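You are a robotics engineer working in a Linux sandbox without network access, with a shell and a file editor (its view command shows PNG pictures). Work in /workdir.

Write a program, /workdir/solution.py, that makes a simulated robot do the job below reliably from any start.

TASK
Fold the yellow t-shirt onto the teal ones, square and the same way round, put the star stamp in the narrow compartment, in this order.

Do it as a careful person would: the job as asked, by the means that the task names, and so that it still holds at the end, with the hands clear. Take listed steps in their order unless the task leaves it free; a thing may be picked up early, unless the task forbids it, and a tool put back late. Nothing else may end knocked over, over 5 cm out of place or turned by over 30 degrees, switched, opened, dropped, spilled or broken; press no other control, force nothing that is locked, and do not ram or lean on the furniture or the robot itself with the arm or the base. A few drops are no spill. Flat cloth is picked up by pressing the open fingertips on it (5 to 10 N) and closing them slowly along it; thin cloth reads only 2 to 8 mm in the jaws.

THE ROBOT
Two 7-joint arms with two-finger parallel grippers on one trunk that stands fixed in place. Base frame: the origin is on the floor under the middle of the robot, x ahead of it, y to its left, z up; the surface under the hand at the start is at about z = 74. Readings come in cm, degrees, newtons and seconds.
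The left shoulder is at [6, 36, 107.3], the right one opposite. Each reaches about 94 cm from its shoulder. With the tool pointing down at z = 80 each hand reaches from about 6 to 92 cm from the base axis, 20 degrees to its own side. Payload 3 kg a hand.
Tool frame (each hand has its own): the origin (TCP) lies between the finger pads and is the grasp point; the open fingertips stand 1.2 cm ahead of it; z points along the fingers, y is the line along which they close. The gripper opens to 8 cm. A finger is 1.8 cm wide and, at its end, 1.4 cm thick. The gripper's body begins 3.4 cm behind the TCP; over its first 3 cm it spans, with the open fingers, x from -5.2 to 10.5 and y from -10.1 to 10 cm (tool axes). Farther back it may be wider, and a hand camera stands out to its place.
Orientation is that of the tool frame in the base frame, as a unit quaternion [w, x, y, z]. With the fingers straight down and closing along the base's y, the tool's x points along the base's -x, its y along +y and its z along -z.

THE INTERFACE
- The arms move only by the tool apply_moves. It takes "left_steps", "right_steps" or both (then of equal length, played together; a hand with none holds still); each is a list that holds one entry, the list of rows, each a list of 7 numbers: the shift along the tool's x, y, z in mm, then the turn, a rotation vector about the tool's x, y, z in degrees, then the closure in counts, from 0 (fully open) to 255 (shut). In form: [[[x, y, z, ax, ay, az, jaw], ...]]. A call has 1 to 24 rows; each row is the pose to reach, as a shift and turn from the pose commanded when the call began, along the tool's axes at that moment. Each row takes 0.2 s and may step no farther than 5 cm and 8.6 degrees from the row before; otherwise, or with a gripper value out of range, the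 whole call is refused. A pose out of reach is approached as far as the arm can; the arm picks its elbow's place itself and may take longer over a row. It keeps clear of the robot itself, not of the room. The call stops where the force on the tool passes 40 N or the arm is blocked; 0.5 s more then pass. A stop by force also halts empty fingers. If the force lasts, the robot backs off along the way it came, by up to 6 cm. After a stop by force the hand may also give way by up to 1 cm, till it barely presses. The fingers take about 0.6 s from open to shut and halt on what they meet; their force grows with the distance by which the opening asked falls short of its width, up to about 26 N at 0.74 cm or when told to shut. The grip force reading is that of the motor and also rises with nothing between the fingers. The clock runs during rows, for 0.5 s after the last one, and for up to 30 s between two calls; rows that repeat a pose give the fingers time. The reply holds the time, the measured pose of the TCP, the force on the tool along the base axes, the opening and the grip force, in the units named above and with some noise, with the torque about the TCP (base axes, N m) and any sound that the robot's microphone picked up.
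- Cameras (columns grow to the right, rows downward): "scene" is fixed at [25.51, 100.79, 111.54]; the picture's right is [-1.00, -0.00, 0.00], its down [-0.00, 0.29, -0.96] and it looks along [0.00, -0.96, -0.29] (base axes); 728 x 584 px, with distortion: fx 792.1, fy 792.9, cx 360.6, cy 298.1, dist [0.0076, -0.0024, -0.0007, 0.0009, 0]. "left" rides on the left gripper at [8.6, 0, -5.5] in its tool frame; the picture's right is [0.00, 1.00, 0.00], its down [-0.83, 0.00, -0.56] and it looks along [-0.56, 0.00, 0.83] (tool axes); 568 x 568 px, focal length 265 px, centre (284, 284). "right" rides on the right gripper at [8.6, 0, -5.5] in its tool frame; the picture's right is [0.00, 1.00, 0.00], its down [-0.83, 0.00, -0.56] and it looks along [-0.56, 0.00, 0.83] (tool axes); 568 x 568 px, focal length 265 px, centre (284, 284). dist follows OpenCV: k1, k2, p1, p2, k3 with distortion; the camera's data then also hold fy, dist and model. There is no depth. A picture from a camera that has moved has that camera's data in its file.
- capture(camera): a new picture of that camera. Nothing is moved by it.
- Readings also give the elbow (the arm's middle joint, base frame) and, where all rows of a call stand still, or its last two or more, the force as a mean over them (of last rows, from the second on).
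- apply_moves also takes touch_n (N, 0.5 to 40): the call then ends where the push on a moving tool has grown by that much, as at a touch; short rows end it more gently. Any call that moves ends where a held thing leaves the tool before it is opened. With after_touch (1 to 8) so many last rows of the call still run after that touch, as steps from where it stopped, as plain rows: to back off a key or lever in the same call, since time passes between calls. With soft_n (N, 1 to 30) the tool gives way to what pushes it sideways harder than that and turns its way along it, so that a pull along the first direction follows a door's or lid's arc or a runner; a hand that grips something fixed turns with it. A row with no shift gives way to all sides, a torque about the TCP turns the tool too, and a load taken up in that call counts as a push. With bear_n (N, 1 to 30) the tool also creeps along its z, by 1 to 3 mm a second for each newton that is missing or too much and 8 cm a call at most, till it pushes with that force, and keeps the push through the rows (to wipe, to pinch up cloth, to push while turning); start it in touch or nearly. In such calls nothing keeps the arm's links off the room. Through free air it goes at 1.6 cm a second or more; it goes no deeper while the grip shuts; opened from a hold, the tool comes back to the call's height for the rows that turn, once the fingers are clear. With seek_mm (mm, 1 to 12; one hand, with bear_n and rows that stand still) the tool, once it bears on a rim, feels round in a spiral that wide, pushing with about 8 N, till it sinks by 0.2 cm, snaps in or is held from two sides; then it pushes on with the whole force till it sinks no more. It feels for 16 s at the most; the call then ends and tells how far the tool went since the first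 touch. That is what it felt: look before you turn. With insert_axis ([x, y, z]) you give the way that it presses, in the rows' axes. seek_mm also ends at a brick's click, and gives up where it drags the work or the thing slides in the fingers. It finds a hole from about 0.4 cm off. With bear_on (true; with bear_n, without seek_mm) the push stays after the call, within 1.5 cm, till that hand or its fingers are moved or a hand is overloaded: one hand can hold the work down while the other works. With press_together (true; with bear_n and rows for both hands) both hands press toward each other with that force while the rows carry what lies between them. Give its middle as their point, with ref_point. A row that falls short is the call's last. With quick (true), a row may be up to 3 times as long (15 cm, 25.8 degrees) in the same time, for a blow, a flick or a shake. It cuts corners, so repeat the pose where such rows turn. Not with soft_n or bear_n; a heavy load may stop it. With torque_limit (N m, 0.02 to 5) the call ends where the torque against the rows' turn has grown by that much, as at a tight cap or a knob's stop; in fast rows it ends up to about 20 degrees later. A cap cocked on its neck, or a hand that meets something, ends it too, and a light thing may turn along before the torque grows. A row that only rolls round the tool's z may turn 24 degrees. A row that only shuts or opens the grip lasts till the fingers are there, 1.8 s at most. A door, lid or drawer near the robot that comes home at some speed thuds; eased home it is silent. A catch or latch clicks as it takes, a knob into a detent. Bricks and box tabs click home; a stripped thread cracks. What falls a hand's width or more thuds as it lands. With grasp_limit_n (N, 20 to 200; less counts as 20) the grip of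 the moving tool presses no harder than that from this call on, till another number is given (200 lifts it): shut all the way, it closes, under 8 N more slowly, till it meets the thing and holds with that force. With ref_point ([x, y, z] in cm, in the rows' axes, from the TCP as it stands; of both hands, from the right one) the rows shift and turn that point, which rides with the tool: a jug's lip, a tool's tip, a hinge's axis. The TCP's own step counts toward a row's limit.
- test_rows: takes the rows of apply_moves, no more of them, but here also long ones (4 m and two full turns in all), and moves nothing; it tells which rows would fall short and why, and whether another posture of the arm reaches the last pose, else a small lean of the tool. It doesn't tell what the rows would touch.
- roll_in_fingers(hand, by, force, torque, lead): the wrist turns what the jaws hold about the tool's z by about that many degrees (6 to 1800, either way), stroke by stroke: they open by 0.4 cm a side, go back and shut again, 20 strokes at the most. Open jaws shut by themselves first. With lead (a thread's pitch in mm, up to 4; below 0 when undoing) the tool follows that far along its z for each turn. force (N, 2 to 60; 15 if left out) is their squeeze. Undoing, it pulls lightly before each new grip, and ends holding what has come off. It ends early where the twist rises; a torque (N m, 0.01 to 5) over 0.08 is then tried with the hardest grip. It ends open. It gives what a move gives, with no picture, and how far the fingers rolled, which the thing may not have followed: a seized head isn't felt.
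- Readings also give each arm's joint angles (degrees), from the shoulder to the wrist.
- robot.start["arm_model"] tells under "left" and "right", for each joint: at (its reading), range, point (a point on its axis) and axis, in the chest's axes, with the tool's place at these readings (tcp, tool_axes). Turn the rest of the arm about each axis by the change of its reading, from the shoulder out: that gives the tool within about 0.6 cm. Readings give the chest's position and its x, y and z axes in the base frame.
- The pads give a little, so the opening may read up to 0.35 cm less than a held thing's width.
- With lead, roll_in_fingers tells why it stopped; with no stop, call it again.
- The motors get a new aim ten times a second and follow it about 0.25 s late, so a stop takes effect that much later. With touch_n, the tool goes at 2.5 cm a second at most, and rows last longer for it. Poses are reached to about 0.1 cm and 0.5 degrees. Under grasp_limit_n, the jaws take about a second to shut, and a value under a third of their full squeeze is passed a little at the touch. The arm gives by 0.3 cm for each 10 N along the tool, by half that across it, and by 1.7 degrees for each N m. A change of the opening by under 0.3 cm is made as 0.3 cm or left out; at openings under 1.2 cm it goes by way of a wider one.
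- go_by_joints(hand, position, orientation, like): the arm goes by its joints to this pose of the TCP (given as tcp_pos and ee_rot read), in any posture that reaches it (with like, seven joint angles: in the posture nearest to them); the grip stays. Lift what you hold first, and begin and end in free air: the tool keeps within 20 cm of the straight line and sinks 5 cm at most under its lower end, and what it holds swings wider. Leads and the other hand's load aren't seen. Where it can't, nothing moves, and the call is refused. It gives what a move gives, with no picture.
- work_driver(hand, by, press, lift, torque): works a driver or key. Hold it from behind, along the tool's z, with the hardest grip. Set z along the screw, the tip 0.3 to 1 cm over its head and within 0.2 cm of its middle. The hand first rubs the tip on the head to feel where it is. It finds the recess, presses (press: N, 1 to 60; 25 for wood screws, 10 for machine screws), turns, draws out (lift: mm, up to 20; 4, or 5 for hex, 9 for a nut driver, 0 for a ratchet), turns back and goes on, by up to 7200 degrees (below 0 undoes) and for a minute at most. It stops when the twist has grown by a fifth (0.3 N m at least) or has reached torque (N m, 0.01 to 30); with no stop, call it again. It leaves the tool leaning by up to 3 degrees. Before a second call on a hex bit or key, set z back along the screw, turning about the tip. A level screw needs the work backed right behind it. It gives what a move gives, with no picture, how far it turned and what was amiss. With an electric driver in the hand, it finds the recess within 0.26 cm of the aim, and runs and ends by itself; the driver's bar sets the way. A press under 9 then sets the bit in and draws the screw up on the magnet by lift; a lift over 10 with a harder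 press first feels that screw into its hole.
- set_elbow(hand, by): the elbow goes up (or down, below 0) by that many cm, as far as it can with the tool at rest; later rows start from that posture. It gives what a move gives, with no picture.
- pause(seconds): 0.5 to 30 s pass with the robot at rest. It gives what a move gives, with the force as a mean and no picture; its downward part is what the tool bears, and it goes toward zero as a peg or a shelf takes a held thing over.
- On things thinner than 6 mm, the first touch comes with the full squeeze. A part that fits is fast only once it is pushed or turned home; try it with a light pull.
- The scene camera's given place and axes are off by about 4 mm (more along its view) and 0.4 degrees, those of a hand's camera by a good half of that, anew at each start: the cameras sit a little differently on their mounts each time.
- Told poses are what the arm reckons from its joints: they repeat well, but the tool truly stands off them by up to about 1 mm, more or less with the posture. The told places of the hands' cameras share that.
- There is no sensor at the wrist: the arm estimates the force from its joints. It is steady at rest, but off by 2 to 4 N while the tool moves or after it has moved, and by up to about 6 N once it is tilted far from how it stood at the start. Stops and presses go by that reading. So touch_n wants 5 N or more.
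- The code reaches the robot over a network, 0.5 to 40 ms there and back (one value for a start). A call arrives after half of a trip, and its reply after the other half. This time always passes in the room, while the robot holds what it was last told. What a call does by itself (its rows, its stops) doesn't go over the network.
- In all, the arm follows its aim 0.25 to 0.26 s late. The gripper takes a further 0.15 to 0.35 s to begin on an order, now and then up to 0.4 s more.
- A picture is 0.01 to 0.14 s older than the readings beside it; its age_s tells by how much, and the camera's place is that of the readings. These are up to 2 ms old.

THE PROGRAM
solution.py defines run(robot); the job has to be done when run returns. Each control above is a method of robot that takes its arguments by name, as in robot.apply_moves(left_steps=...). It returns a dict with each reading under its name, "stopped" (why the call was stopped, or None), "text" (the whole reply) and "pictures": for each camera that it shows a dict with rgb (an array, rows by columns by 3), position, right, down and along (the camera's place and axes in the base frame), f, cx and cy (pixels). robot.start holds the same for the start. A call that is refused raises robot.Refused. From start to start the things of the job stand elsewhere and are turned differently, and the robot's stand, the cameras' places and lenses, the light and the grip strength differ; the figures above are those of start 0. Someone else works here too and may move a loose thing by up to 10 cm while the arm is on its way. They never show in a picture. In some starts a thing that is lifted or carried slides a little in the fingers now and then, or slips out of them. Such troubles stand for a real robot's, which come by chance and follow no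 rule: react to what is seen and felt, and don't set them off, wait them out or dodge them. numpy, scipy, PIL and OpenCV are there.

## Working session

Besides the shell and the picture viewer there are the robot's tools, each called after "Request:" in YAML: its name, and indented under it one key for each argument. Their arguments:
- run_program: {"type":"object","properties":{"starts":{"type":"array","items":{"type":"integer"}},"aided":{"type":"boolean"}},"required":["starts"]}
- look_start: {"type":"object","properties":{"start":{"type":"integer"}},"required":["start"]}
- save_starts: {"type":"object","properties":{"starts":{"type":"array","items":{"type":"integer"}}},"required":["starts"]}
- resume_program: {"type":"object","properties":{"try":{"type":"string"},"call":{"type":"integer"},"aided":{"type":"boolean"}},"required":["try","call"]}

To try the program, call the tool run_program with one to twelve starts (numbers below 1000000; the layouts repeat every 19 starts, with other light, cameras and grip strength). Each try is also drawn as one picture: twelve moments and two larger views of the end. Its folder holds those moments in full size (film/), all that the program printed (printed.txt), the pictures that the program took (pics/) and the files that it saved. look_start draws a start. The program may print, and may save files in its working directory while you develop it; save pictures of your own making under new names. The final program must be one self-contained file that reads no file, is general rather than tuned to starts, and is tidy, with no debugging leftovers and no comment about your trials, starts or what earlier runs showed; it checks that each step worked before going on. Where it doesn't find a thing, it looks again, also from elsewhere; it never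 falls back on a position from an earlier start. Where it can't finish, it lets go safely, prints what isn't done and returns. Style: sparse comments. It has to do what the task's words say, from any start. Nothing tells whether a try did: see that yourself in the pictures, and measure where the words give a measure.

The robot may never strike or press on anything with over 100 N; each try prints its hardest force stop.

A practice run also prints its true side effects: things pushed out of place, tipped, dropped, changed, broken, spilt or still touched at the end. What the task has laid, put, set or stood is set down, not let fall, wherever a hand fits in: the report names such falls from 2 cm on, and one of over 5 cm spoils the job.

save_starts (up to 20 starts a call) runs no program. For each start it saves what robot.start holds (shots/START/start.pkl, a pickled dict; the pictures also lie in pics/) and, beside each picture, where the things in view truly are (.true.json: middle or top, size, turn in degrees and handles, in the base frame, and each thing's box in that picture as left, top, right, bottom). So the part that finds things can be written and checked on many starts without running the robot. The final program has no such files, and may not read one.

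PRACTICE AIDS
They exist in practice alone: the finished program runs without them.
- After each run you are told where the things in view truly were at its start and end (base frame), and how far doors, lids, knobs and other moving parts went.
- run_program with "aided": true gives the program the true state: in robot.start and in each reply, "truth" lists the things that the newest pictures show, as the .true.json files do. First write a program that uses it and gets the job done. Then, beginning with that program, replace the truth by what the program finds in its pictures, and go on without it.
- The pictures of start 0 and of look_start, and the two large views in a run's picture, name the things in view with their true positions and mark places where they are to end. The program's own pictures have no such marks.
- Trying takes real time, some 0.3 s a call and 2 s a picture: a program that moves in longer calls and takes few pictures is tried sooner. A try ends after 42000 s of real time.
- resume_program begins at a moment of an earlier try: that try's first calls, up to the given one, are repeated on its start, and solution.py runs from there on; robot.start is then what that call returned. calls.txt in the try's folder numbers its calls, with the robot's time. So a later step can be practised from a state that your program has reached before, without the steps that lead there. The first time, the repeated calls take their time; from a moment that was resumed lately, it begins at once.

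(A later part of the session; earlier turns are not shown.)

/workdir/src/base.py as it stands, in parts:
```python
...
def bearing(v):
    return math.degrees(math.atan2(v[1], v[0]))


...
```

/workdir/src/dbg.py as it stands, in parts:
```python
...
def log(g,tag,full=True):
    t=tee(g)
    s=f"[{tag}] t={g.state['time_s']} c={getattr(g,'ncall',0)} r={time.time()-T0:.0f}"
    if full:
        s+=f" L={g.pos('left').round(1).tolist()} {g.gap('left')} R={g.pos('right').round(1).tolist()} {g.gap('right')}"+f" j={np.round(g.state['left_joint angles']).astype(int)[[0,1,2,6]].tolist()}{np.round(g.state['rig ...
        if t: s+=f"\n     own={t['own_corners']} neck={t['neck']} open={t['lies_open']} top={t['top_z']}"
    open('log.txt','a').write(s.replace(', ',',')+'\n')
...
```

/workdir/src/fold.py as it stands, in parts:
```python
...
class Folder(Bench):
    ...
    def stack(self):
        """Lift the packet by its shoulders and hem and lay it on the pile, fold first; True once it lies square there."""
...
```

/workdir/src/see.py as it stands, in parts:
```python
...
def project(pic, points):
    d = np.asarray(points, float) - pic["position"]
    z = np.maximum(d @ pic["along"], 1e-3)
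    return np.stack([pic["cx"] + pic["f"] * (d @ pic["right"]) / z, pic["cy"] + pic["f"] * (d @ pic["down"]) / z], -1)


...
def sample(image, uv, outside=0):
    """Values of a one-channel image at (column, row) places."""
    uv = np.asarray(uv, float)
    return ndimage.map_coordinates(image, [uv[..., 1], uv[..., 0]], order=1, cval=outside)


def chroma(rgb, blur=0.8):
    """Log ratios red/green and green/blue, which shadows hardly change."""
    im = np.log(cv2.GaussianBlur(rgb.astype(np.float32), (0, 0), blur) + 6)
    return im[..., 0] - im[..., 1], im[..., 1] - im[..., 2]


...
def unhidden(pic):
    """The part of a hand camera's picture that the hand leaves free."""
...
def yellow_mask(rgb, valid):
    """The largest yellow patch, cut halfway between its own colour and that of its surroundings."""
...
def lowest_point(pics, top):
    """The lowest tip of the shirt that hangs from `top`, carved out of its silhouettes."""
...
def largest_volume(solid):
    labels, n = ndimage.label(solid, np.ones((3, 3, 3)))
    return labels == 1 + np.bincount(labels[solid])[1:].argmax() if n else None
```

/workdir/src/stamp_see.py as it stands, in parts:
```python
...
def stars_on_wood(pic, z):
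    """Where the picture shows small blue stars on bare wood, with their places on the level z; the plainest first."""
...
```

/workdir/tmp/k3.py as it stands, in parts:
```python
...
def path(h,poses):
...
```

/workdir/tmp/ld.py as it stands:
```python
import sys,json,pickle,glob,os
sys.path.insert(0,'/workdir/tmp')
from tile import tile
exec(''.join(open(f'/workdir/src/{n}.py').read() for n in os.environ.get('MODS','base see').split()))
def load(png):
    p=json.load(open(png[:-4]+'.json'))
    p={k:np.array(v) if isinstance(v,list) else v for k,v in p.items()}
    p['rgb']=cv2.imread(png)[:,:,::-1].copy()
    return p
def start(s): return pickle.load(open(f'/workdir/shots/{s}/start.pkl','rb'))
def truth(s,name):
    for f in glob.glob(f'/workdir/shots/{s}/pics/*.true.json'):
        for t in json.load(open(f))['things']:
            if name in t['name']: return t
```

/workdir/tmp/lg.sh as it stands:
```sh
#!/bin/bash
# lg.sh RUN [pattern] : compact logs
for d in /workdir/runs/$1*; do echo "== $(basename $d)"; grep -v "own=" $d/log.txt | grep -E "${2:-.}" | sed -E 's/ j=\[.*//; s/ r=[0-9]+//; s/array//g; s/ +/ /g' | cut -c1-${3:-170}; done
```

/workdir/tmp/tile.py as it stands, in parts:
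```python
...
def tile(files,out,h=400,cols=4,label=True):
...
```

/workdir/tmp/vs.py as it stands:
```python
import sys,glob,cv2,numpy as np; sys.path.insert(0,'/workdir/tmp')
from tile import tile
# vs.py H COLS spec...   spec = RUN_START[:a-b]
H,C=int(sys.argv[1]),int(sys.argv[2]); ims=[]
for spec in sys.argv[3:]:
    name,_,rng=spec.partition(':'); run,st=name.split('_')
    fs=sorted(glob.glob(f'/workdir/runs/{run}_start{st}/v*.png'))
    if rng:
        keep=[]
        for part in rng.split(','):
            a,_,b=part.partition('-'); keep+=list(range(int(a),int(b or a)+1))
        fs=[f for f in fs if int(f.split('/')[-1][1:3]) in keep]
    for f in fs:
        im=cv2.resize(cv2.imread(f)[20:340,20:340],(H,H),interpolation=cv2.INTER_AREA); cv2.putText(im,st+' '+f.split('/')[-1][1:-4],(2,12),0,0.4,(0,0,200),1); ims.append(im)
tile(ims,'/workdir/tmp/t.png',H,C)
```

```bash
cd /workdir && python3 tmp/sum.py 028; ls runs/028_start55 runs/028_start55/pics | head -150
```

```text
start39 t=557.7 r=4175  S(2.92,325) S(1.69,663) S(1.47,735) S(0.86,970)#STOP stopped in row 9 (right hand): the # S(0.45,1082) S(0.73,1395) L@95 R(0.47,1207)[-0.4 3.5]![Spoilt left side is not folded well] S(0.47,1205) S(0.55,1230) S(0.65,1347) L@139 R(0.18,1139)[-1.1 1.4] H@160<43.9x19.7 b1.0 -1d> T<22.0x21.6 b1.1 -179d> T<21.8x22. b0.9 12d>![Spoilt shirt is not folded square] S(2.39,458)
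start40 t=500.2 r=3707  S(2.87,315) S(2.20,507)#STOP stopped in row 4 (right hand): the # S(0.68,880) S(0.28,1141) S(0.38,1397) S(1.26,964)#STOP stopped in row 10 (right hand): the# S(1.91,643)#STOP stopped in row 6 (right hand): the # S(1.85,762) S(0.85,959) S(0.47,1062)
start42 t=518.8 r=3733  S(2.91,327) S(0.63,915) S(0.51,1090) S(0.44,1379) S(0.57,1414) L@70 R(0.46,1128)[ 2.1 -2.3] H@92<44.0x17.6 b1.3 -8d> H@102<44.1x17.7 b0.9 4d> H@114<43.8x17.9 b0.8 17d>#SHORT ['left','right'] [array([ 54.,-17.##STOP the left arm fell short#![left arm fell short] H@128<43.0x18.1 b0.8 16d>#SHORT ['left','right'] [array([ 37.,-21.##STOP the left arm fell short#![left arm fell short] H@146<25.4x14.5 b2.9 -14d>![Spoilt shirt is not folded square] S(2.70,334) S(1.83,644) S(0.49,931) S(0.33,1113)
start43 t=471.0 r=3663  S(2.94,312) S(1.97,599) S(1.38,677) S(1.07,861) S(0.91,956) S(0.41,1090) S(0.32,1411) L@118 R(0.55,1053)[-0. -4.6]![Spoilt left side is not folded well] S(0.55,1057) S(0.88,1151) S(1.21,1179)
start47 t=478.1 r=3753  S(2.81,319) S(2.30,379)#STOP stopped in row 6 (right hand): the # S(0.75,923)#STOP stopped in row 5 (left hand): the f#![shirt slipped from fingers] S(2.66,311)![hanging tip was missed] S(2.75,294) S(1.43,722) S(0.39,941) S(0.58,1069) S(0.76,1338) L@176
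start50 t=536.1 r=3744  S(2.91,315) S(2.13,465)#STOP stopped in row 4 (right hand): the #![shirt slipped from fingers] S(2.15,465) S(2.23,573) S(0.91,901) S(0.37,1078) S(0.37,1386) L@115 R(0.61,1070)[ 0.6 -3.7]![Spoilt left side is not folded well] S(0.60,1073)#STOP stopped in row 10 (right hand): the# S(0.72,1146) S(1.09,1002) S(0.64,1026) S(0.46,1054) S(0.50,1380) L@201
start54 t=735.7 r=3612  S(2.88,329) S(2.33,382) S(0.92,865) S(0.53,1073) S(0.73,1352) S(0.40,923) S(0.32,1104) S(0.53,1368) L@125 R(0.23,1216)[1.7 3.3] H@146<44.6x18.9 b1.3 -2d> H@156<44.1x18.7 b1.4 9d> T<21.2x19.3 b1.0 -173d> T<21.7x19.8 b0.9 6d> K<21.7x19.9 b0.9 6d>![shirt has been moved] K<21.6x19.9 b1.0 6d>![shirt has been moved] K<21.7x19.9 b0.9 6d>![shirt has been moved] K<21.7x19.8 b0.9 6d>![shirt has been moved] K<21.6x19.8 b1.0 6d>![shirt has been moved] K<21.7x19.9 b0.9 5d>![shirt has been moved] K<21.7x19.9 b0.9 6d>![shirt has been moved] K<21.7x19.9 b0.9 6d>![shirt has been moved] K<21.7x19.8 b0.9 6d>![shirt has been moved] K<21.7x19.9 b0.9 6d>![shirt has been moved] K<21.5x19.8 b0.9 6d>![shirt has been moved] K<21.7x19.9 b0.9 6d>![shirt has been moved]
start55 t=789.5 r=2982  S(2.86,328) S(0.33,1091) S(0.41,1126) S(0.29,1504) L@57 R(0.23,1151)[ 1.2 -0.7] H@78<44.6x18. b1.0 -4d> H@88<44.7x18.5 b1.0 4d> T<22.3x18.9 b1.3 -176d> T<22.4x18.6 b1.1 4d> K<22.4x18.5 b1.1 4d> K<23.0x19. b1.4 10d>{[0.9 1.7 0.2 0.7] teal 0.0} P![stamp is not in view] P![stamp is not in view] P![stamp is not in view] P![stamp is not in view] P![stamp is not in view] P![stamp is not in view] P![stamp is not in view]
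runs/028_start55:
calls.txt
film
film.png
log.txt
pics
printed.txt
solution.py
v01_heap.pkl
v01_heap.png
v02_pair.pkl
v02_pair.png
v03_pair.pkl
v03_pair.png
v04_side.pkl
v04_side.png
v05_side.pkl
v05_side.png
v06_box.pkl
v06_box.png
v07_box.pkl
v07_box.png
v08_box.pkl
v08_box.png
v09_box.pkl
v09_box.png
v10_box.pkl
v10_box.png
v11_box.pkl
v11_box.png

runs/028_start55/pics:
000_left.json
000_left.png
000_right.json
000_right.png
000_scene.json
000_scene.png
003_left.json
003_left.png
006_left.json
006_left.png
009_right.json
009_right.png
012_right.json
012_right.png
014_right.json
014_right.png
025_left.json
025_left.png
027_left.json
027_left.png
041_right.json
041_right.png
044_left.json
044_left.png
059_right.json
059_right.png
062_left.json
062_left.png
076_right.json
076_right.png
079_left.json
079_left.png
091_right.json
091_right.png
093_right.json
093_right.png
106_right.json
106_right.png
108_left.json
108_left.png
117_right.json
117_right.png
120_left.json
120_left.png
133_right.json
133_right.png
135_right.json
135_right.png
145_right.json
145_right.png
149_left.json
149_left.png
151_left.json
151_left.png
154_right.json
154_right.png
156_left.json
156_left.png
164_left.json
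164_left.png
177_left.json
177_left.png
178_scene.json
178_scene.png
180_left.json
180_left.png
181_scene.json
181_scene.png
183_left.json
183_left.png
185_left.json
185_left.png
187_left.json
187_left.png
189_left.json
189_left.png
191_left.json
191_left.png
193_left.json
193_left.png
196_left.json
196_left.png
198_left.json
198_left.png
200_left.json
200_left.png
202_left.json
202_left.png
204_left.json
204_left.png
206_left.json
206_left.png
208_left.json
208_left.png
211_left.json
211_left.png
213_left.json
213_left.png
215_left.json
215_left.png
217_left.json
217_left.png
219_left.json
219_left.png
221_left.json
221_left.png
223_left.json
223_left.png
231_left.json
231_left.png
232_scene.json
232_scene.png
234_left.json
234_left.png
236_left.json
236_left.png
238_left.json
238_left.png
```

```bash
cd /workdir && grep -n "place_stamp" -A4 runs/028_start55/log.txt | head -30; cat tmp/tile.py; python3 tmp/tile.py 380 4 runs/028_start55/pics/{180_left,181_scene,183_left,185_left,187_left,189_left,191_left,193_left}.png
```

```text
123:[== place_stamp] t=340.9 c=144 r=2515
124-   compartment [32.91 18.54] 10.9 contrast 19.1
125-[TROUBLE Trouble the stamp is not in view] t=399.3 c=187 r=2576 L=[51.1,14.2,88.0] 8.0 R=[60.0,-46.0,95.9] 8.0 j=[46,11,-20,-144][-12,8,2,-10]
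126-     own=[[57.1,26.1,79.7],[58.9,19.7,80.0],[48.3,24.5,79.7],[46.5,26.5,79.6]] neck=[59.1,23.9,78.9] open=0.28 top=82.2
127:[== place_stamp] t=403.1 c=191 r=2580
128-   compartment [32.91 18.54] 10.9 contrast 19.0
129-[TROUBLE Trouble the stamp is not in view] t=474.5 c=239 r=2652 L=[45.0,-0.1,94.0] 8.0 R=[60.0,-46.0,95.9] 8.0 j=[118,35,-79,-77][-12,8,2,-11]
130-     own=[[57.1,26.1,79.7],[58.9,19.7,80.0],[48.3,24.5,79.7],[46.5,26.5,79.6]] neck=[59.1,23.9,78.9] open=0.28 top=82.2
131-[upright left [118.4,34.6,-78.7,127.3,43.6,53.9,-77.0] -> [43.1,7.6,-0.4,130.1,0.4,42.1,-47.3]] t=481.1 c=244 r=2658
132:[== place_stamp] t=481.1 c=244 r=2658
133-   compartment [32.91 18.54] 10.9 contrast 19.0
134-[TROUBLE Trouble the stamp is not in view] t=536.6 c=283 r=2719 L=[45.0,-0.1,94.0] 8.0 R=[60.0,-46.0,95.9] 8.0 j=[120,39,-81,-79][-12,8,2,-11]
135-     own=[[57.1,26.1,79.7],[58.9,19.7,80.0],[48.3,24.5,79.7],[46.5,26.5,79.6]] neck=[59.1,23.9,78.9] open=0.28 top=82.2
136-[upright left [119.4,38.5,-80.4,126.8,47.3,56.3,-79.3] -> [43.9,7.8,-1.1,129.8,0.1,42.5,-47.1]] t=543.3 c=288 r=2725
137:[== place_stamp] t=543.3 c=288 r=2725
138-   compartment [32.91 18.54] 10.9 contrast 18.1
139-[TROUBLE Trouble the stamp is not in view] t=597.0 c=327 r=2783 L=[45.0,0.1,93.9] 8.0 R=[60.0,-46.0,95.9] 8.0 j=[119,37,-80,-79][-12,8,2,-11]
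140-     own=[[57.1,26.1,79.7],[58.9,19.7,80.0],[48.3,24.5,79.7],[46.5,26.5,79.6]] neck=[59.1,23.9,78.9] open=0.28 top=82.2
141-[upright left [119.2,37.0,-79.9,127.3,46.0,55.0,-78.9] -> [42.3,7.7,0.4,130.3,-0.3,42.0,-47.5]] t=603.9 c=332 r=2789
142:[== place_stamp] t=603.9 c=332 r=2789
143-   compartment [32.91 18.54] 10.9 contrast 19.2
144-[TROUBLE Trouble the stamp is not in view] t=659.3 c=371 r=2848 L=[45.0,-0.0,93.9] 8.0 R=[60.0,-46.0,95.9] 8.0 j=[120,37,-80,-78][-12,8,2,-11]
145-     own=[[57.1,26.1,79.7],[58.9,19.7,80.0],[48.3,24.5,79.7],[46.5,26.5,79.6]] neck=[59.1,23.9,78.9] open=0.28 top=82.2
146-[upright left [119.3,37.2,-79.9,127.2,46.1,55.1,-78.6] -> [42.2,7.6,0.5,130.2,-0.4,42.0,-46.6]] t=666.0 c=376 r=2853
147:[== place_stamp] t=666.0 c=376 r=2853
148-   compartment [32.91 18.54] 10.9 contrast 18.0
149-[TROUBLE Trouble the stamp is not in view] t=719.0 c=415 r=2912 L=[45.0,0.0,94.0] 8.0 R=[60.0,-46.0,95.9] 8.0 j=[119,36,-80,-78][-12,8,2,-11]
150-     own=[[57.1,26.1,79.7],[58.9,19.7,80.0],[48.3,24.5,79.7],[46.5,26.5,79.6]] neck=[59.1,23.9,78.9] open=0.28 top=82.2
151-[upright left [119.1,36.1,-79.7,127.4,45.1,54.6,-78.2] -> [42.8,7.4,-0.1,130.4,-0.3,42.0,-47.3]] t=725.8 c=420 r=2917
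152:[== place_stamp] t=725.8 c=420 r=2917
import sys,cv2,numpy as np,os
def tile(files,out,h=400,cols=4,label=True):
    ims=[]
    for f in files:
        im=cv2.imread(f) if isinstance(f,str) else f
        im=cv2.resize(im,(int(im.shape[1]*h/im.shape[0]),h),interpolation=cv2.INTER_AREA if im.shape[0]>h else cv2.INTER_CUBIC)
        if label and isinstance(f,str): cv2.putText(im,os.path.basename(f)[:-4],(3,14),0,0.45,(0,0,255),1)
        ims.append(im)
    rows=[np.hstack(ims[i:i+cols]) for i in range(0,len(ims),cols)]
    w=max(r.shape[1] for r in rows)
    cv2.imwrite(out,np.vstack([np.pad(r,((0,0),(0,w-r.shape[1]),(0,0))) for r in rows]))
if __name__=='__main__':
    tile(sys.argv[3:],'/workdir/tmp/t.png',int(sys.argv[1]),int(sys.argv[2]))
```

View /workdir/tmp/t.png

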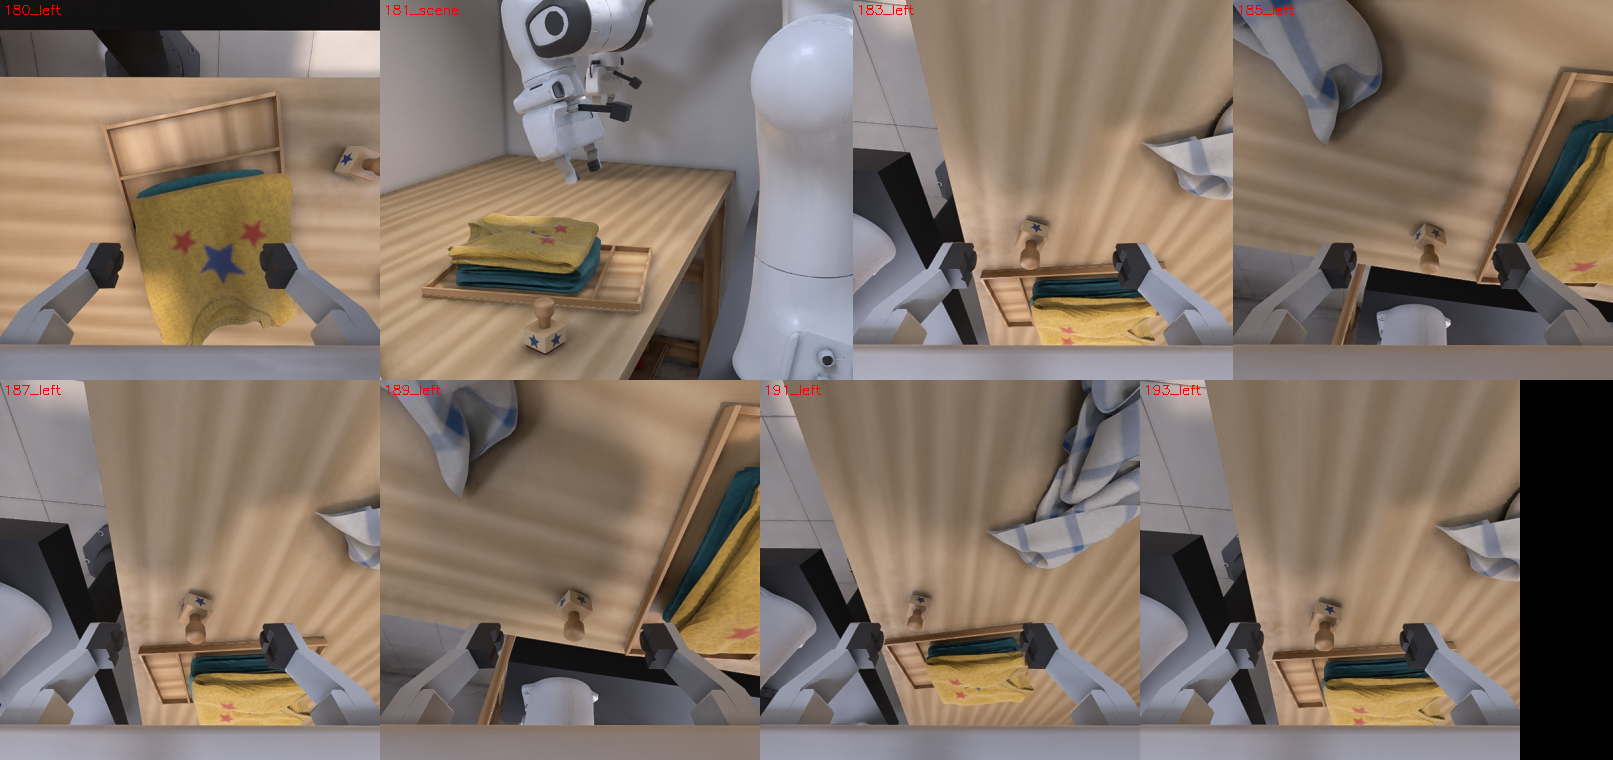

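```bash
cd /workdir && cat > tmp/s1.py <<'E'
import os; os.environ['MODS']='base see shape stamp_see'
exec(open('/workdir/tmp/ld.py').read())
ims=[]
for n in (183,185,187,189,191,193):
    p=load(f'runs/028_start55/pics/{n}_left.png')
    print(n,[(uv.round(),pl.round(1)) for uv,pl in stars_on_wood(p,75.4)])
    uv=project(p,[35.8,41,75.4]).astype(int)
    rg,gb=chroma(p['rgb'],0.6); cool=-(rg+gb)
    w=np.s_[uv[1]-35:uv[1]+35,uv[0]-35:uv[0]+35]
    print('   cool max',cool[w].max().round(2),'gb min',gb[w].min().round(2),'med',np.median(cool[w]).round(2), ((cool>0.1)&(gb<-0.05))[w].sum())
    ims.append(p['rgb'][w][:,:,::-1]); ims.append(cv2.cvtColor(np.clip((cool[w]+0.8)*160,0,255).astype(np.uint8),cv2.COLOR_GRAY2BGR))
tile(ims,'tmp/t.png',210,6)
E
python3 tmp/s1.py
```

```text
183 [(array([274., 340.]), array([36.6, 42.8, 75.4]))]
   cool max 0.62 gb min -0.46 med -0.38 60
185 [(array([276., 352.]), array([36.5, 42.7, 75.4]))]
   cool max 0.32 gb min -0.32 med -0.4 18
187 [(array([299., 330.]), array([36.6, 42.8, 75.4]))]
   cool max 0.6 gb min -0.46 med -0.38 53
189 [(array([272., 332.]), array([36.5, 42.7, 75.4]))]
   cool max 0.35 gb min -0.31 med -0.39 34
191 [(array([461.,  91.]), array([54.8, 66.4, 75.4])), (array([240., 328.]), array([36.5, 42.8, 75.4]))]
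   cool max 0.59 gb min -0.45 med -0.35 33
193 [(array([283., 342.]), array([36.5, 42.7, 75.4]))]
   cool max 0.58 gb min -0.45 med -0.39 57
```

View /workdir/tmp/t.png

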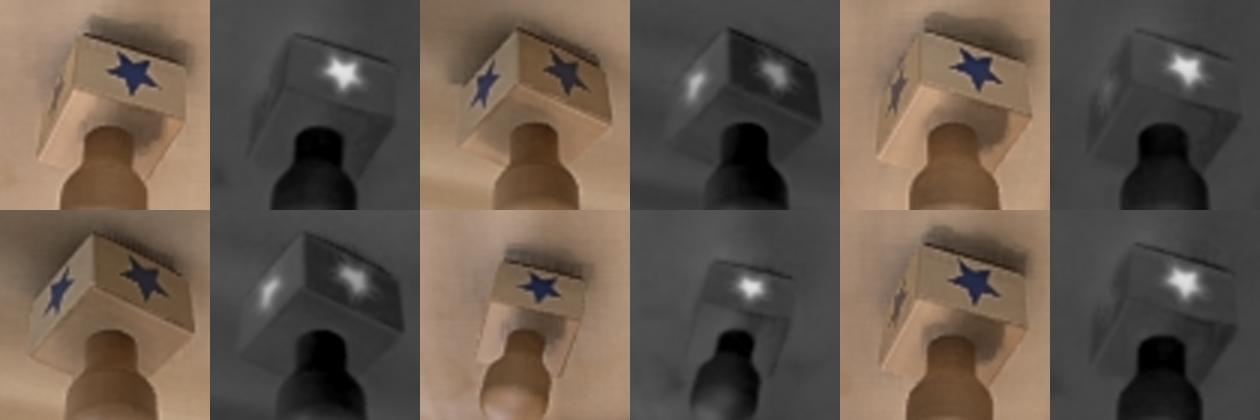

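```bash
cd /workdir && python3 tmp/vs.py 260 6 028_39:1-6 028_40:1-6 028_43:1-6 028_54:1-6; tmp/lg.sh 028 'tip|took' 140 | head -70
```

```text
== 028_start39
[tip [ 53.3 -20.2 110.6]] t=40.5 c=22 L=[38.3,-2.0,112.9] 8.01 R=[50.1,-19.5,159.0] 0.32
[took] t=47.5 c=24 L=[53.3,-20.6,111.9] 0.24 R=[50.0,-19.4,158.9] 0.32
[tip [ 52.1 -26.4 108.2]] t=92.7 c=41 L=[38.3,-1.8,113.0] 8.01 R=[50.0,-19.3,159.0] 0.24
[took] t=103.3 c=43 L=[52.1,-26.7,109.5] 0.42 R=[50.0,-19.3,159.0] 0.24
[tip [ 58.1 -18.8 109. ]] t=150.6 c=60 L=[38.2,-1.9,113.0] 8.01 R=[50.0,-19.4,159.0] 0.17
[took] t=157.8 c=62 L=[58.0,-19.2,110.3] 0.17 R=[50.0,-19.3,159.0] 0.17
[tip [ 52.8 -16.5 125.8]] t=502.7 c=205 L=[38.2,-2.0,113.0] 7.98 R=[49.9,-19.3,159.0] 0.49
[took] t=509.4 c=207 L=[52.6,-16.9,127.1] 0.0 R=[49.9,-19.3,159.0] 0.49
[tip [ 52.6 -16.6 125.8]] t=516.8 c=211 L=[38.2,-1.9,113.1] 7.94 R=[49.9,-19.3,159.0] 0.49
[took] t=523.5 c=213 L=[52.6,-16.9,128.0] 0.0 R=[49.9,-19.3,159.0] 0.49
[tip [ 52.5 -16.8 125.9]] t=531.0 c=217 L=[38.3,-1.9,112.9] 8.01 R=[49.9,-19.3,159.0] 0.49
[took] t=537.9 c=219 L=[52.5,-17.0,128.9] 0.17 R=[49.9,-19.3,159.0] 0.49
== 028_start40
[tip [ 51.8 -24.2 110.6]] t=42.4 c=22 L=[38.2,-4.6,113.0] 8.0 R=[49.9,-22.0,159.0] 0.33
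[took] t=50.8 c=24 L=[51.8,-24.5,111.9] 0.2 R=[49.9,-22.0,159.0] 0.33
[tip [ 50. -25.9 107. ]] t=96.2 c=43 L=[38.3,-4.7,113.0] 7.98 R=[50.0,-22.1,159.0] 0.18
[took] t=106.8 c=45 L=[50.0,-26.2,108.3] 0.49 R=[50.0,-22.0,159.0] 0.18
[tip [ 43.8 -24.4 108.2]] t=224.3 c=90 L=[38.3,-4.6,113.1] 8.0 R=[50.0,-22.0,159.0] 0.29
[took] t=231.8 c=92 L=[43.8,-24.7,109.5] 0.25 R=[50.0,-22.0,159.0] 0.29
[tip [ 50.9 -28. 109.8]] t=278.5 c=109 L=[38.2,-4.6,112.9] 8.0 R=[49.9,-22.0,159.0] 0.2
[took] t=289.1 c=111 L=[50.9,-28.3,111.1] 0.49 R=[49.9,-22.0,159.0] 0.2
[tip [ 56. -21.8 107.4]] t=343.3 c=130 L=[38.3,-4.6,113.0] 8.0 R=[49.8,-21.9,159.0] 0.33
[took] t=350.2 c=132 L=[55.9,-22.1,108.7] 0.2 R=[49.8,-22.0,159.0] 0.33
[tip [ 54.7 -18.1 113. ]] t=396.3 c=149 L=[38.2,-4.5,113.0] 8.0 R=[49.9,-21.9,159.0] 0.31
[took] t=403.8 c=151 L=[54.7,-18.4,114.4] 0.42 R=[49.9,-21.9,159.0] 0.31
== 028_start42
[tip [ 53.4 -23.8 109.8]] t=37.5 c=22 L=[38.3,-4.5,113.1] 8.01 R=[50.0,-21.9,159.0] 0.31
[took] t=44.9 c=24 L=[53.5,-24.2,111.1] 0.25 R=[50.0,-22.0,159.0] 0.31
[tip [ 48.5 -17.5 116.6]] t=368.4 c=166 L=[38.2,-4.6,113.2] 7.98 R=[50.0,-22.0,159.0] 0.25
[took] t=376.3 c=168 L=[48.5,-17.8,117.9] 0.22 R=[50.0,-22.0,159.0] 0.25
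[tip [ 48.1 -27.7 109.4]] t=422.1 c=185 L=[38.3,-4.5,112.9] 8.01 R=[49.9,-22.0,159.0] 0.34
[took] t=428.7 c=187 L=[48.0,-28.1,110.7] 0.25 R=[49.9,-22.0,159.0] 0.34
== 028_start43
[tip [ 49.6 -21.7 120.2]] t=39.0 c=22 L=[38.3,-3.1,113.0] 8.0 R=[50.0,-20.5,159.0] 0.31
[took] t=46.1 c=24 L=[49.6,-22.0,121.5] 0.25 R=[50.0,-20.5,159.0] 0.31
[tip [ 54.6 -23.3 117.4]] t=92.3 c=43 L=[38.2,-3.0,113.0] 8.0 R=[50.0,-20.5,159.0] 0.26
[took] t=98.9 c=45 L=[54.5,-23.7,118.6] 0.26 R=[50.0,-20.5,159.0] 0.26
[tip [ 53.5 -23. 108.5]] t=149.9 c=64 L=[38.3,-3.2,113.1] 8.0 R=[50.0,-20.4,158.9] 0.33
[took] t=160.5 c=66 L=[53.3,-23.5,109.8] 0.21 R=[50.0,-20.5,158.9] 0.33
[tip [ 44.9 -15.4 111.8]] t=207.7 c=83 L=[38.2,-3.0,113.0] 8.0 R=[50.0,-20.6,159.0] 0.3
[took] t=215.0 c=85 L=[44.8,-15.8,113.2] 0.26 R=[50.0,-20.6,159.0] 0.3
[tip [ 54. -20.1 113. ]] t=438.8 c=173 L=[38.2,-3.1,113.0] 7.97 R=[49.9,-20.5,159.0] 0.25
[took] t=447.7 c=175 L=[54.0,-20.6,114.2] 0.23 R=[50.0,-20.5,159.0] 0.25
== 028_start47
[tip [ 56.1 -12. 108.6]] t=44.2 c=22 L=[42.6,5.3,113.0] 7.99 R=[54.4,-12.0,159.0] 0.26
[took] t=51.3 c=24 L=[56.0,-12.3,109.9] 0.23 R=[54.4,-12.0,159.0] 0.26
[tip [ 60. -17.9 110.2]] t=101.0 c=43 L=[42.6,5.5,113.0] 7.95 R=[54.4,-11.9,159.0] 0.4
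[took] t=108.5 c=45 L=[59.9,-18.1,111.4] 0.26 R=[54.4,-12.0,159.0] 0.4
[tip [ 56.4 -3.4 112.2]] t=194.1 c=80 L=[42.6,5.5,113.1] 7.99 R=[54.4,-12.0,159.0] 0.33
[took] t=200.6 c=82 L=[56.3,-3.8,113.5] 0.0 R=[54.4,-12.0,159.0] 0.33
[tip [ 56.4 -3.4 112.2]] t=207.9 c=86 L=[42.6,5.5,112.9] 7.95 R=[54.4,-12.0,159.0] 0.33
[took] t=214.8 c=88 L=[56.3,-3.7,114.5] 0.0 R=[54.4,-12.0,159.1] 0.33
[tip [ 56.4 -3.3 112.3]] t=223.7 c=92 L=[42.7,5.4,113.0] 7.99 R=[54.4,-12.0,159.1] 0.33
[took] t=230.4 c=94 L=[56.4,-3.6,115.3] 0.0 R=[54.3,-12.0,159.1] 0.33
[TROUBLE Trouble the hanging tip was missed] t=235.9 c=95 L=[66.1,5.4,112.9] 7.99 R=[54.3,-12.0,159.1] 0.33
[tip [ 56.3 -7.3 126.2]] t=280.3 c=115 L=[42.6,5.3,113.0] 7.99 R=[54.3,-12.0,159.0] 0.3
[took] t=287.0 c=117 L=[56.2,-7.6,127.5] 0.0 R=[54.4,-12.0,159.0] 0.3
[tip [ 56.3 -7.3 126.2]] t=294.5 c=121 L=[42.7,5.4,113.0] 7.99 R=[54.4,-12.0,159.0] 0.3
[took] t=301.7 c=123 L=[56.2,-7.7,128.4] 0.1 R=[54.3,-12.0,159.0] 0.3
[tip [ 54.6 -10.1 107.8]] t=350.8 c=140 L=[42.8,5.4,113.0] 7.99 R=[54.4,-12.0,159.0] 0.26
[took] t=361.6 c=142 L=[54.6,-10.5,109.2] 0.26 R=[54.3,-12.0,159.0] 0.26
== 028_start50
[tip [ 51.5 -13.9 110.2]] t=38.3 c=22 L=[38.2,4.8,113.1] 8.01 R=[50.0,-12.5,159.0] 0.32
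[took] t=45.0 c=24 L=[51.5,-14.2,111.6] 0.17 R=[50.0,-12.5,159.1] 0.32
[tip [ 56.2 -15.8 114.2]] t=133.4 c=59 L=[38.3,5.0,113.0] 7.98 R=[49.9,-12.5,159.0] 0.42
[took] t=140.1 c=61 L=[56.2,-16.2,115.5] 0.24 R=[49.9,-12.5,159.0] 0.42
[tip [ 51.1 -14.8 110.2]] t=191.2 c=80 L=[38.3,5.0,113.1] 8.01 R=[50.0,-12.4,159.0] 0.35
[took] t=199.4 c=82 L=[51.1,-15.0,111.5] 0.21 R=[50.0,-12.5,159.0] 0.35
== 028_start54
```

View /workdir/tmp/t.png

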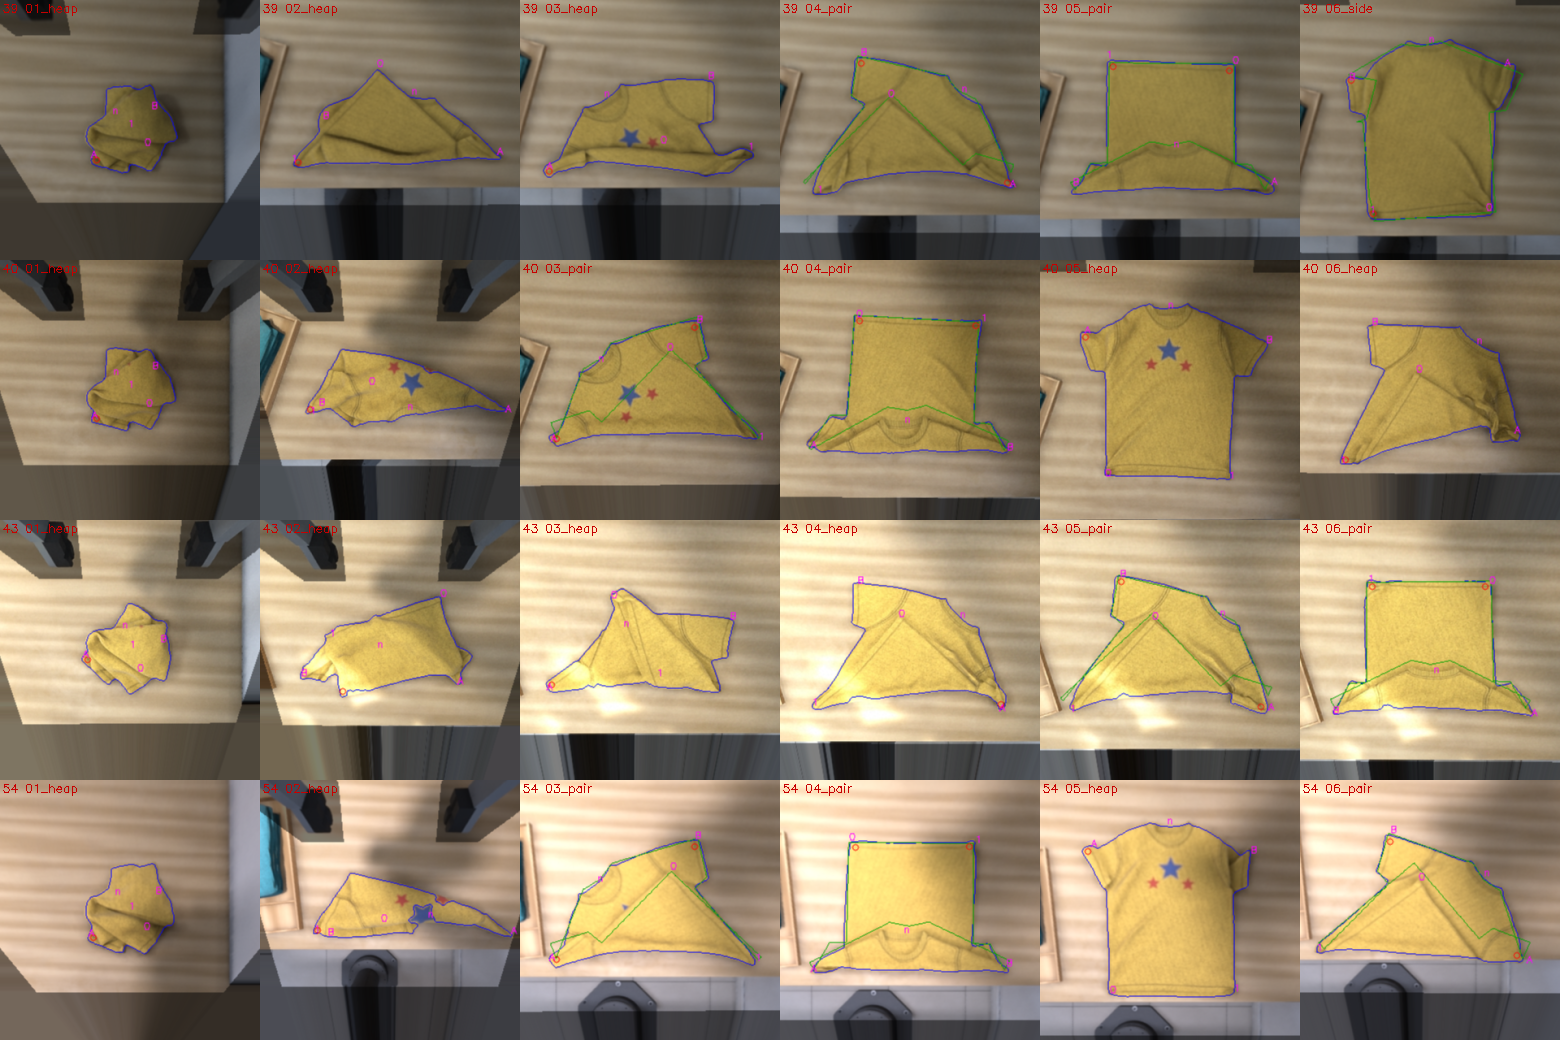

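```bash
cd /workdir && python3 - <<'E'
import glob,re,sys
sys.path.insert(0,'tmp')
from tile import tile
import cv2
ims=[]
for s in (39,40,43,54,42,55):
    fs=sorted(glob.glob(f'runs/028_start{s}/pics/*_left.png'))
    n=[f for f in fs if 20<int(f.split('/')[-1][:3])<34][:2]
    for f in n:
        im=cv2.imread(f)[:470,130:440]; cv2.putText(im,str(s),(4,16),0,0.6,(0,0,255),2); ims.append(im)
    L=open(f'runs/028_start{s}/log.txt').read().split('\n')
    for i,l in enumerate(L):
        if l.startswith('[tip'):
            print(s,l[:40],L[i+1].strip()[:130]); 
            k=next(j for j in range(i,len(L)) if L[j].startswith('[hangs')); print('     ',L[k][:100],L[k+1].strip()[:130]); break
tile(ims,'tmp/t.png',380,6)
E
```

```text
39 [tip [ 53.3 -20.2 110.6]] t=40.5 c=22 r= own=[[47.5,-16.0,125.4],[52.8,-20.7,110.2],[50.8,-13.9,112.9],[50.3,-19.9,156.9]] neck=[47.6,-22.7,135.0] open=0.13 top=159.2
      [hangs] t=53.9 c=26 r=461 L=[76.0,4.5,110.0] 0.24 R=[76.0,-43.0,110.0] 0.32 j=[19,43,10,-63][12,30,- own=[[76.7,-14.6,86.9],[76.4,6.3,111.6],[71.8,-1.0,94.6],[76.0,-44.1,108.2]] neck=[74.2,-23.1,92.4] open=0.2 top=112.3
40 [tip [ 51.8 -24.2 110.6]] t=42.4 c=22 r= own=[[56.0,-17.9,126.1],[51.7,-24.7,110.5],[51.8,-14.4,114.4],[49.7,-22.5,157.9]] neck=[46.6,-23.4,137.2] open=0.14 top=159.6
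      [hangs] t=58.6 c=26 r=449 L=[76.1,-4.8,109.9] 0.2 R=[76.1,-52.5,109.9] 0.31 j=[28,46,4,-59][6,36,-30 own=[[79.5,-18.9,105.6],[75.9,-3.7,110.6],[76.1,-7.4,111.6],[76.0,-53.6,109.2]] neck=[71.5,-29.5,99.0] open=0.28 top=111.8
43 [tip [ 49.6 -21.7 120.2]] t=39.0 c=22 r= own=[[61.4,-20.6,145.2],[53.3,-12.9,127.5],[49.9,-22.9,121.1],[49.8,-21.1,157.7]] neck=[56.5,-18.3,136.0] open=0.11 top=160.3
      [hangs] t=53.3 c=26 r=541 L=[76.0,-1.6,110.0] 0.25 R=[76.0,-39.5,110.0] 0.29 j=[24,45,8,-60][18,30,- own=[[81.1,-33.9,91.1],[78.2,-7.7,101.0],[76.1,-0.6,109.2],[76.0,-40.5,109.1]] neck=[72.0,-19.7,94.9] open=0.26 top=110.2
54 [tip [ 56.1 -22.8 109.8]] t=40.0 c=22 r= own=[[57.1,-18.4,125.1],[55.6,-22.8,110.0],[57.4,-15.6,112.4],[54.9,-22.0,157.1]] neck=[48.9,-21.7,134.8] open=0.14 top=159.2
      [hangs] t=55.7 c=26 r=461 L=[82.9,2.4,110.0] 0.19 R=[82.9,-45.8,110.0] 0.28 j=[21,48,5,-65][3,46,-21 own=[[82.7,-13.8,105.1],[82.4,2.7,111.2],[80.0,-0.9,109.6],[83.1,-46.8,108.2]] neck=[77.5,-23.4,96.9] open=0.29 top=111.4
42 [tip [ 53.4 -23.8 109.8]] t=37.5 c=22 r= own=[[54.0,-16.6,124.8],[53.1,-24.1,109.6],[48.8,-16.3,112.9],[49.9,-22.5,157.6]] neck=[49.0,-26.1,135.5] open=0.14 top=159.0
      [hangs] t=51.7 c=26 r=455 L=[78.1,0.0,110.0] 0.25 R=[78.1,-48.4,110.0] 0.31 j=[25,46,4,-63][6,38,-25 own=[[79.3,-19.6,87.2],[77.4,1.3,111.5],[76.4,-11.2,79.8],[78.1,-49.5,108.9]] neck=[78.0,-35.6,87.0] open=0.17 top=111.7
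55 [tip [ 50.7 -23.3 109.4]] t=39.3 c=22 r= own=[[55.8,-16.8,124.3],[50.0,-23.0,108.9],[52.1,-13.6,112.4],[49.9,-20.9,158.1]] neck=[44.8,-20.1,135.4] open=0.14 top=159.3
      [hangs] t=57.8 c=26 r=466 L=[76.0,4.0,110.0] 0.34 R=[76.0,-44.8,110.0] 0.32 j=[22,43,6,-64][16,33,-3 own=[[80.9,-13.7,94.6],[75.1,5.4,109.8],[77.8,-7.5,79.9],[75.9,-45.6,109.3]] neck=[77.3,-32.0,88.7] open=0.2 top=111.6
```

View /workdir/tmp/t.png

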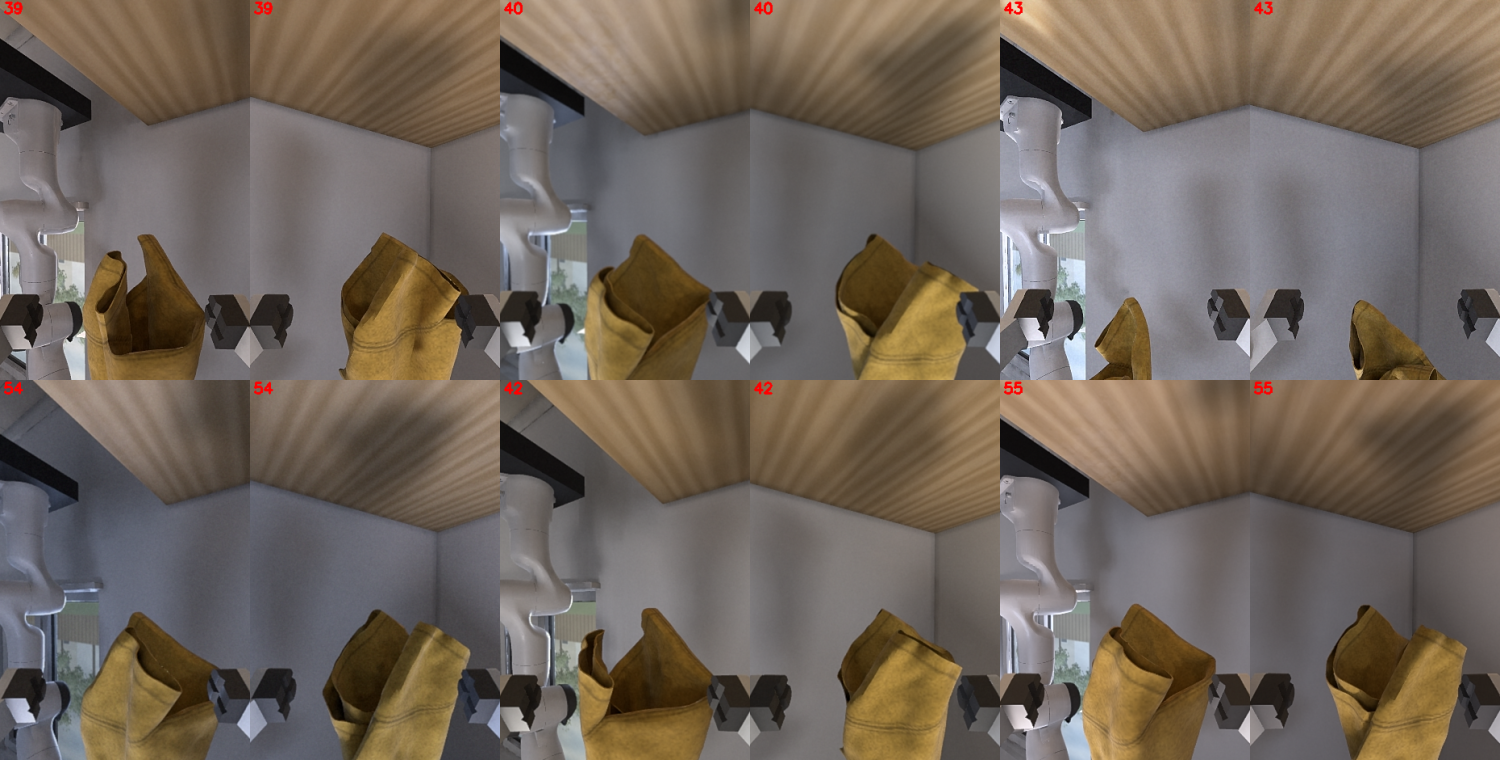

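```bash
cd /workdir && cat > tmp/h1.py <<'E'
import os,re; os.environ['MODS']='base see'
exec(open('/workdir/tmp/ld.py').read())
def carve(pics, top):
    span = np.arange(-15, 15.1, 0.4)
    heights = np.arange(top[2] - 62, top[2] - 6, 0.4)
    grid = np.stack(np.meshgrid(top[0] + span, top[1] + span, heights, indexing="ij"), -1)
    miss, seen = np.zeros(grid.shape[:3]), np.zeros(grid.shape[:3])
    for pic in pics:
        free = unhidden(pic)
        mask = yellow_mask(pic["rgb"], np.ones_like(free))
        uv = project(pic, grid)
        visible = sample(np.maximum(free, mask).astype(np.float32), uv) > 0.5
        away = sample(cv2.distanceTransform(1 - mask, cv2.DIST_L2, 5), uv) * ((grid - pic["position"]) @ pic["along"]) / pic["f"]
        miss = np.maximum(miss, np.where(visible, away, 0))
        seen += visible
    return grid, largest_volume((miss < 0.2) & (seen >= 2))
for d in sorted(glob.glob('runs/028_start*')):
    L=open(d+'/log.txt').read().split('\n')
    pics=[(int(f.split('/')[-1][:3]),f) for f in sorted(glob.glob(d+'/pics/*_left.png'))]
    pics=[(n,load(f)) for n,f in pics]
    pairs=[(a[1],b[1]) for a,b in zip(pics,pics[1:]) if b[0]-a[0]==2 and a[1]['position'][2]>100 and abs(a[1]['along'][2])<0.3]
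    tips=[i for i,l in enumerate(L) if l.startswith('[tip')]
    for i,pr in zip(tips,pairs):
        R=np.array(eval(re.search(r'R=(\[.*?\])',L[i])[1]))
        own=np.array(eval(re.search(r'own=(\[\[.*?\]\])',L[i+1])[1])); neck=np.array(eval(re.search(r'neck=(\[.*?\])',L[i+1])[1]))
        tip=lowest_point(list(pr),R); grid,solid=carve(pr,R)
        part=solid&(grid[...,2]<tip[2]+7)
        b=grid[part].mean(0)-tip
        held='01BA'[np.argmin(np.linalg.norm(own-R,axis=1))]; low='01BA'[np.argmin(np.linalg.norm(own-tip,axis=1))]
        nxt=next((l for l in L[i:] if l.startswith('[fit') or l.startswith('[TROUBLE')),'')
        m=re.search(r'err=(\S+).*area=(\d+)',nxt)
        rest=[k for k in range(4) if '01BA'[k] not in (held,low)]
        print(d[-2:],held,low,f'len {R[2]-tip[2]:.0f} bulk {bearing(b):5.0f} {np.linalg.norm(b[:2]):.1f}',' '.join(f"{'01BA'[k]}:{bearing(own[k]-tip):5.0f}/{np.linalg.norm((own[k]-tip)[:2]):2.0f}/{own[k][2]-tip[2]:2.0f}" for k in rest),f'n:{bearing(neck-tip):5.0f}', m.groups() if m else nxt[:40])
E
python3 tmp/h1.py
```

```text
39 A 1 len 48 bulk    89 2.8 0:  144/ 7/15 B:  112/ 7/ 2 n: -156 ('1.69', '663')
39 1 A len 51 bulk   152 4.7 0:   75/ 8/20 B:  109/12/20 n:  120 ('1.47', '735')
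39 A 0 len 33 bulk   -92 2.7 1:  -25/ 6/-17 B:   67/ 3/-14 n: -177 ('0.86', '970')
39 A B len 33 bulk   -91 2.7 0:  130/ 5/16 1: -111/ 6/ 3 n:   99 
39 A B len 33 bulk   -91 2.6 0:  128/ 5/16 1: -112/ 6/ 3 n:   98 
40 A 1 len 52 bulk    95 5.8 0:   53/10/19 B:   81/12/ 7 n:  143 ('2.20', '507')
40 1 A len 49 bulk    75 5.9 0:   88/ 8/18 B:   88/ 6/15 n:   77 ('0.68', '880')
40 A B len 52 bulk  -159 6.1 0:   96/ 5/18 1: -169/12/ 1 n:  129 ('1.26', '964')
40 1 A len 46 bulk  -102 2.9 0:   72/ 5/20 B: -142/ 7/11 n:  107 ('1.91', '643')
42 A B len 42 bulk    -5 3.7 0:   10/ 6/ 8 1:  -55/ 8/-7 n:  -86 ('0.63', '915')
42 B 0 len 49 bulk    67 4.9 1:   69/15/10 A:   22/ 8/22 n:   46 ('1.83', '644')
43 A B len 39 bulk    68 2.4 0:    6/12/25 1:   68/10/ 7 n:   27 ('1.97', '599')
43 1 A len 42 bulk    96 3.1 0:   80/12/10 B:  136/ 6/23 n:  157 ('1.38', '677')
43 A B len 47 bulk   -19 6.1 0:   -7/ 3/13 1:  -42/12/-3 n:  -32 ('1.07', '861')
43 A B len 46 bulk    93 4.0 0:   99/ 9/15 1:  152/11/-1 n: -121 ('0.91', '956')
47 A 1 len 50 bulk     7 2.9 0:  115/ 2/15 B:   76/ 6/ 2 n:  174 ('2.30', '379')
47 1 A len 49 bulk   111 3.9 0:  133/10/22 B:   89/15/18 n:  138 ('0.75', '923')
47 B 0 len 47 bulk   -87 4.1 1: -138/10/16 A:  -46/12/ 3 n: -103 [TROUBLE Trouble the hanging tip was mis
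47 B 0 len 47 bulk   -88 4.1 1: -138/10/16 A:  -46/12/ 3 n: -104 [TROUBLE Trouble the hanging tip was mis
47 B 1 len 33 bulk  -107 2.3 0: -168/ 5/-14 A:  -28/ 9/-11 n: -108 [TROUBLE Trouble the hanging tip was mis
47 A 0 len 51 bulk  -146 3.7 1: -171/ 5/25 B: -116/10/28 n:  -36 ('1.43', '722')
50 A 1 len 49 bulk    43 3.3 0:   77/ 6/15 B:   80/ 9/ 3 n:  164 ('2.13', '465')
50 B A len 45 bulk   164 2.0 0:  123/10/10 1:  123/11/32 n:  171 ('2.23', '573')
50 A 1 len 49 bulk  -163 2.9 0:  132/10/15 B: -154/ 5/ 3 n:    3 ('0.91', '901')
54 A 1 len 49 bulk   172 6.5 0:  148/ 8/15 B:  134/10/ 3 n:  176 ('2.33', '382')
54 1 A len 51 bulk    -7 2.7 0:  -72/ 8/25 B:   41/10/18 n:  117 ('0.92', '865')
55 A 1 len 50 bulk    38 3.3 0:   52/ 8/15 B:   82/10/ 3 n:  152 ('0.33', '1091')
```

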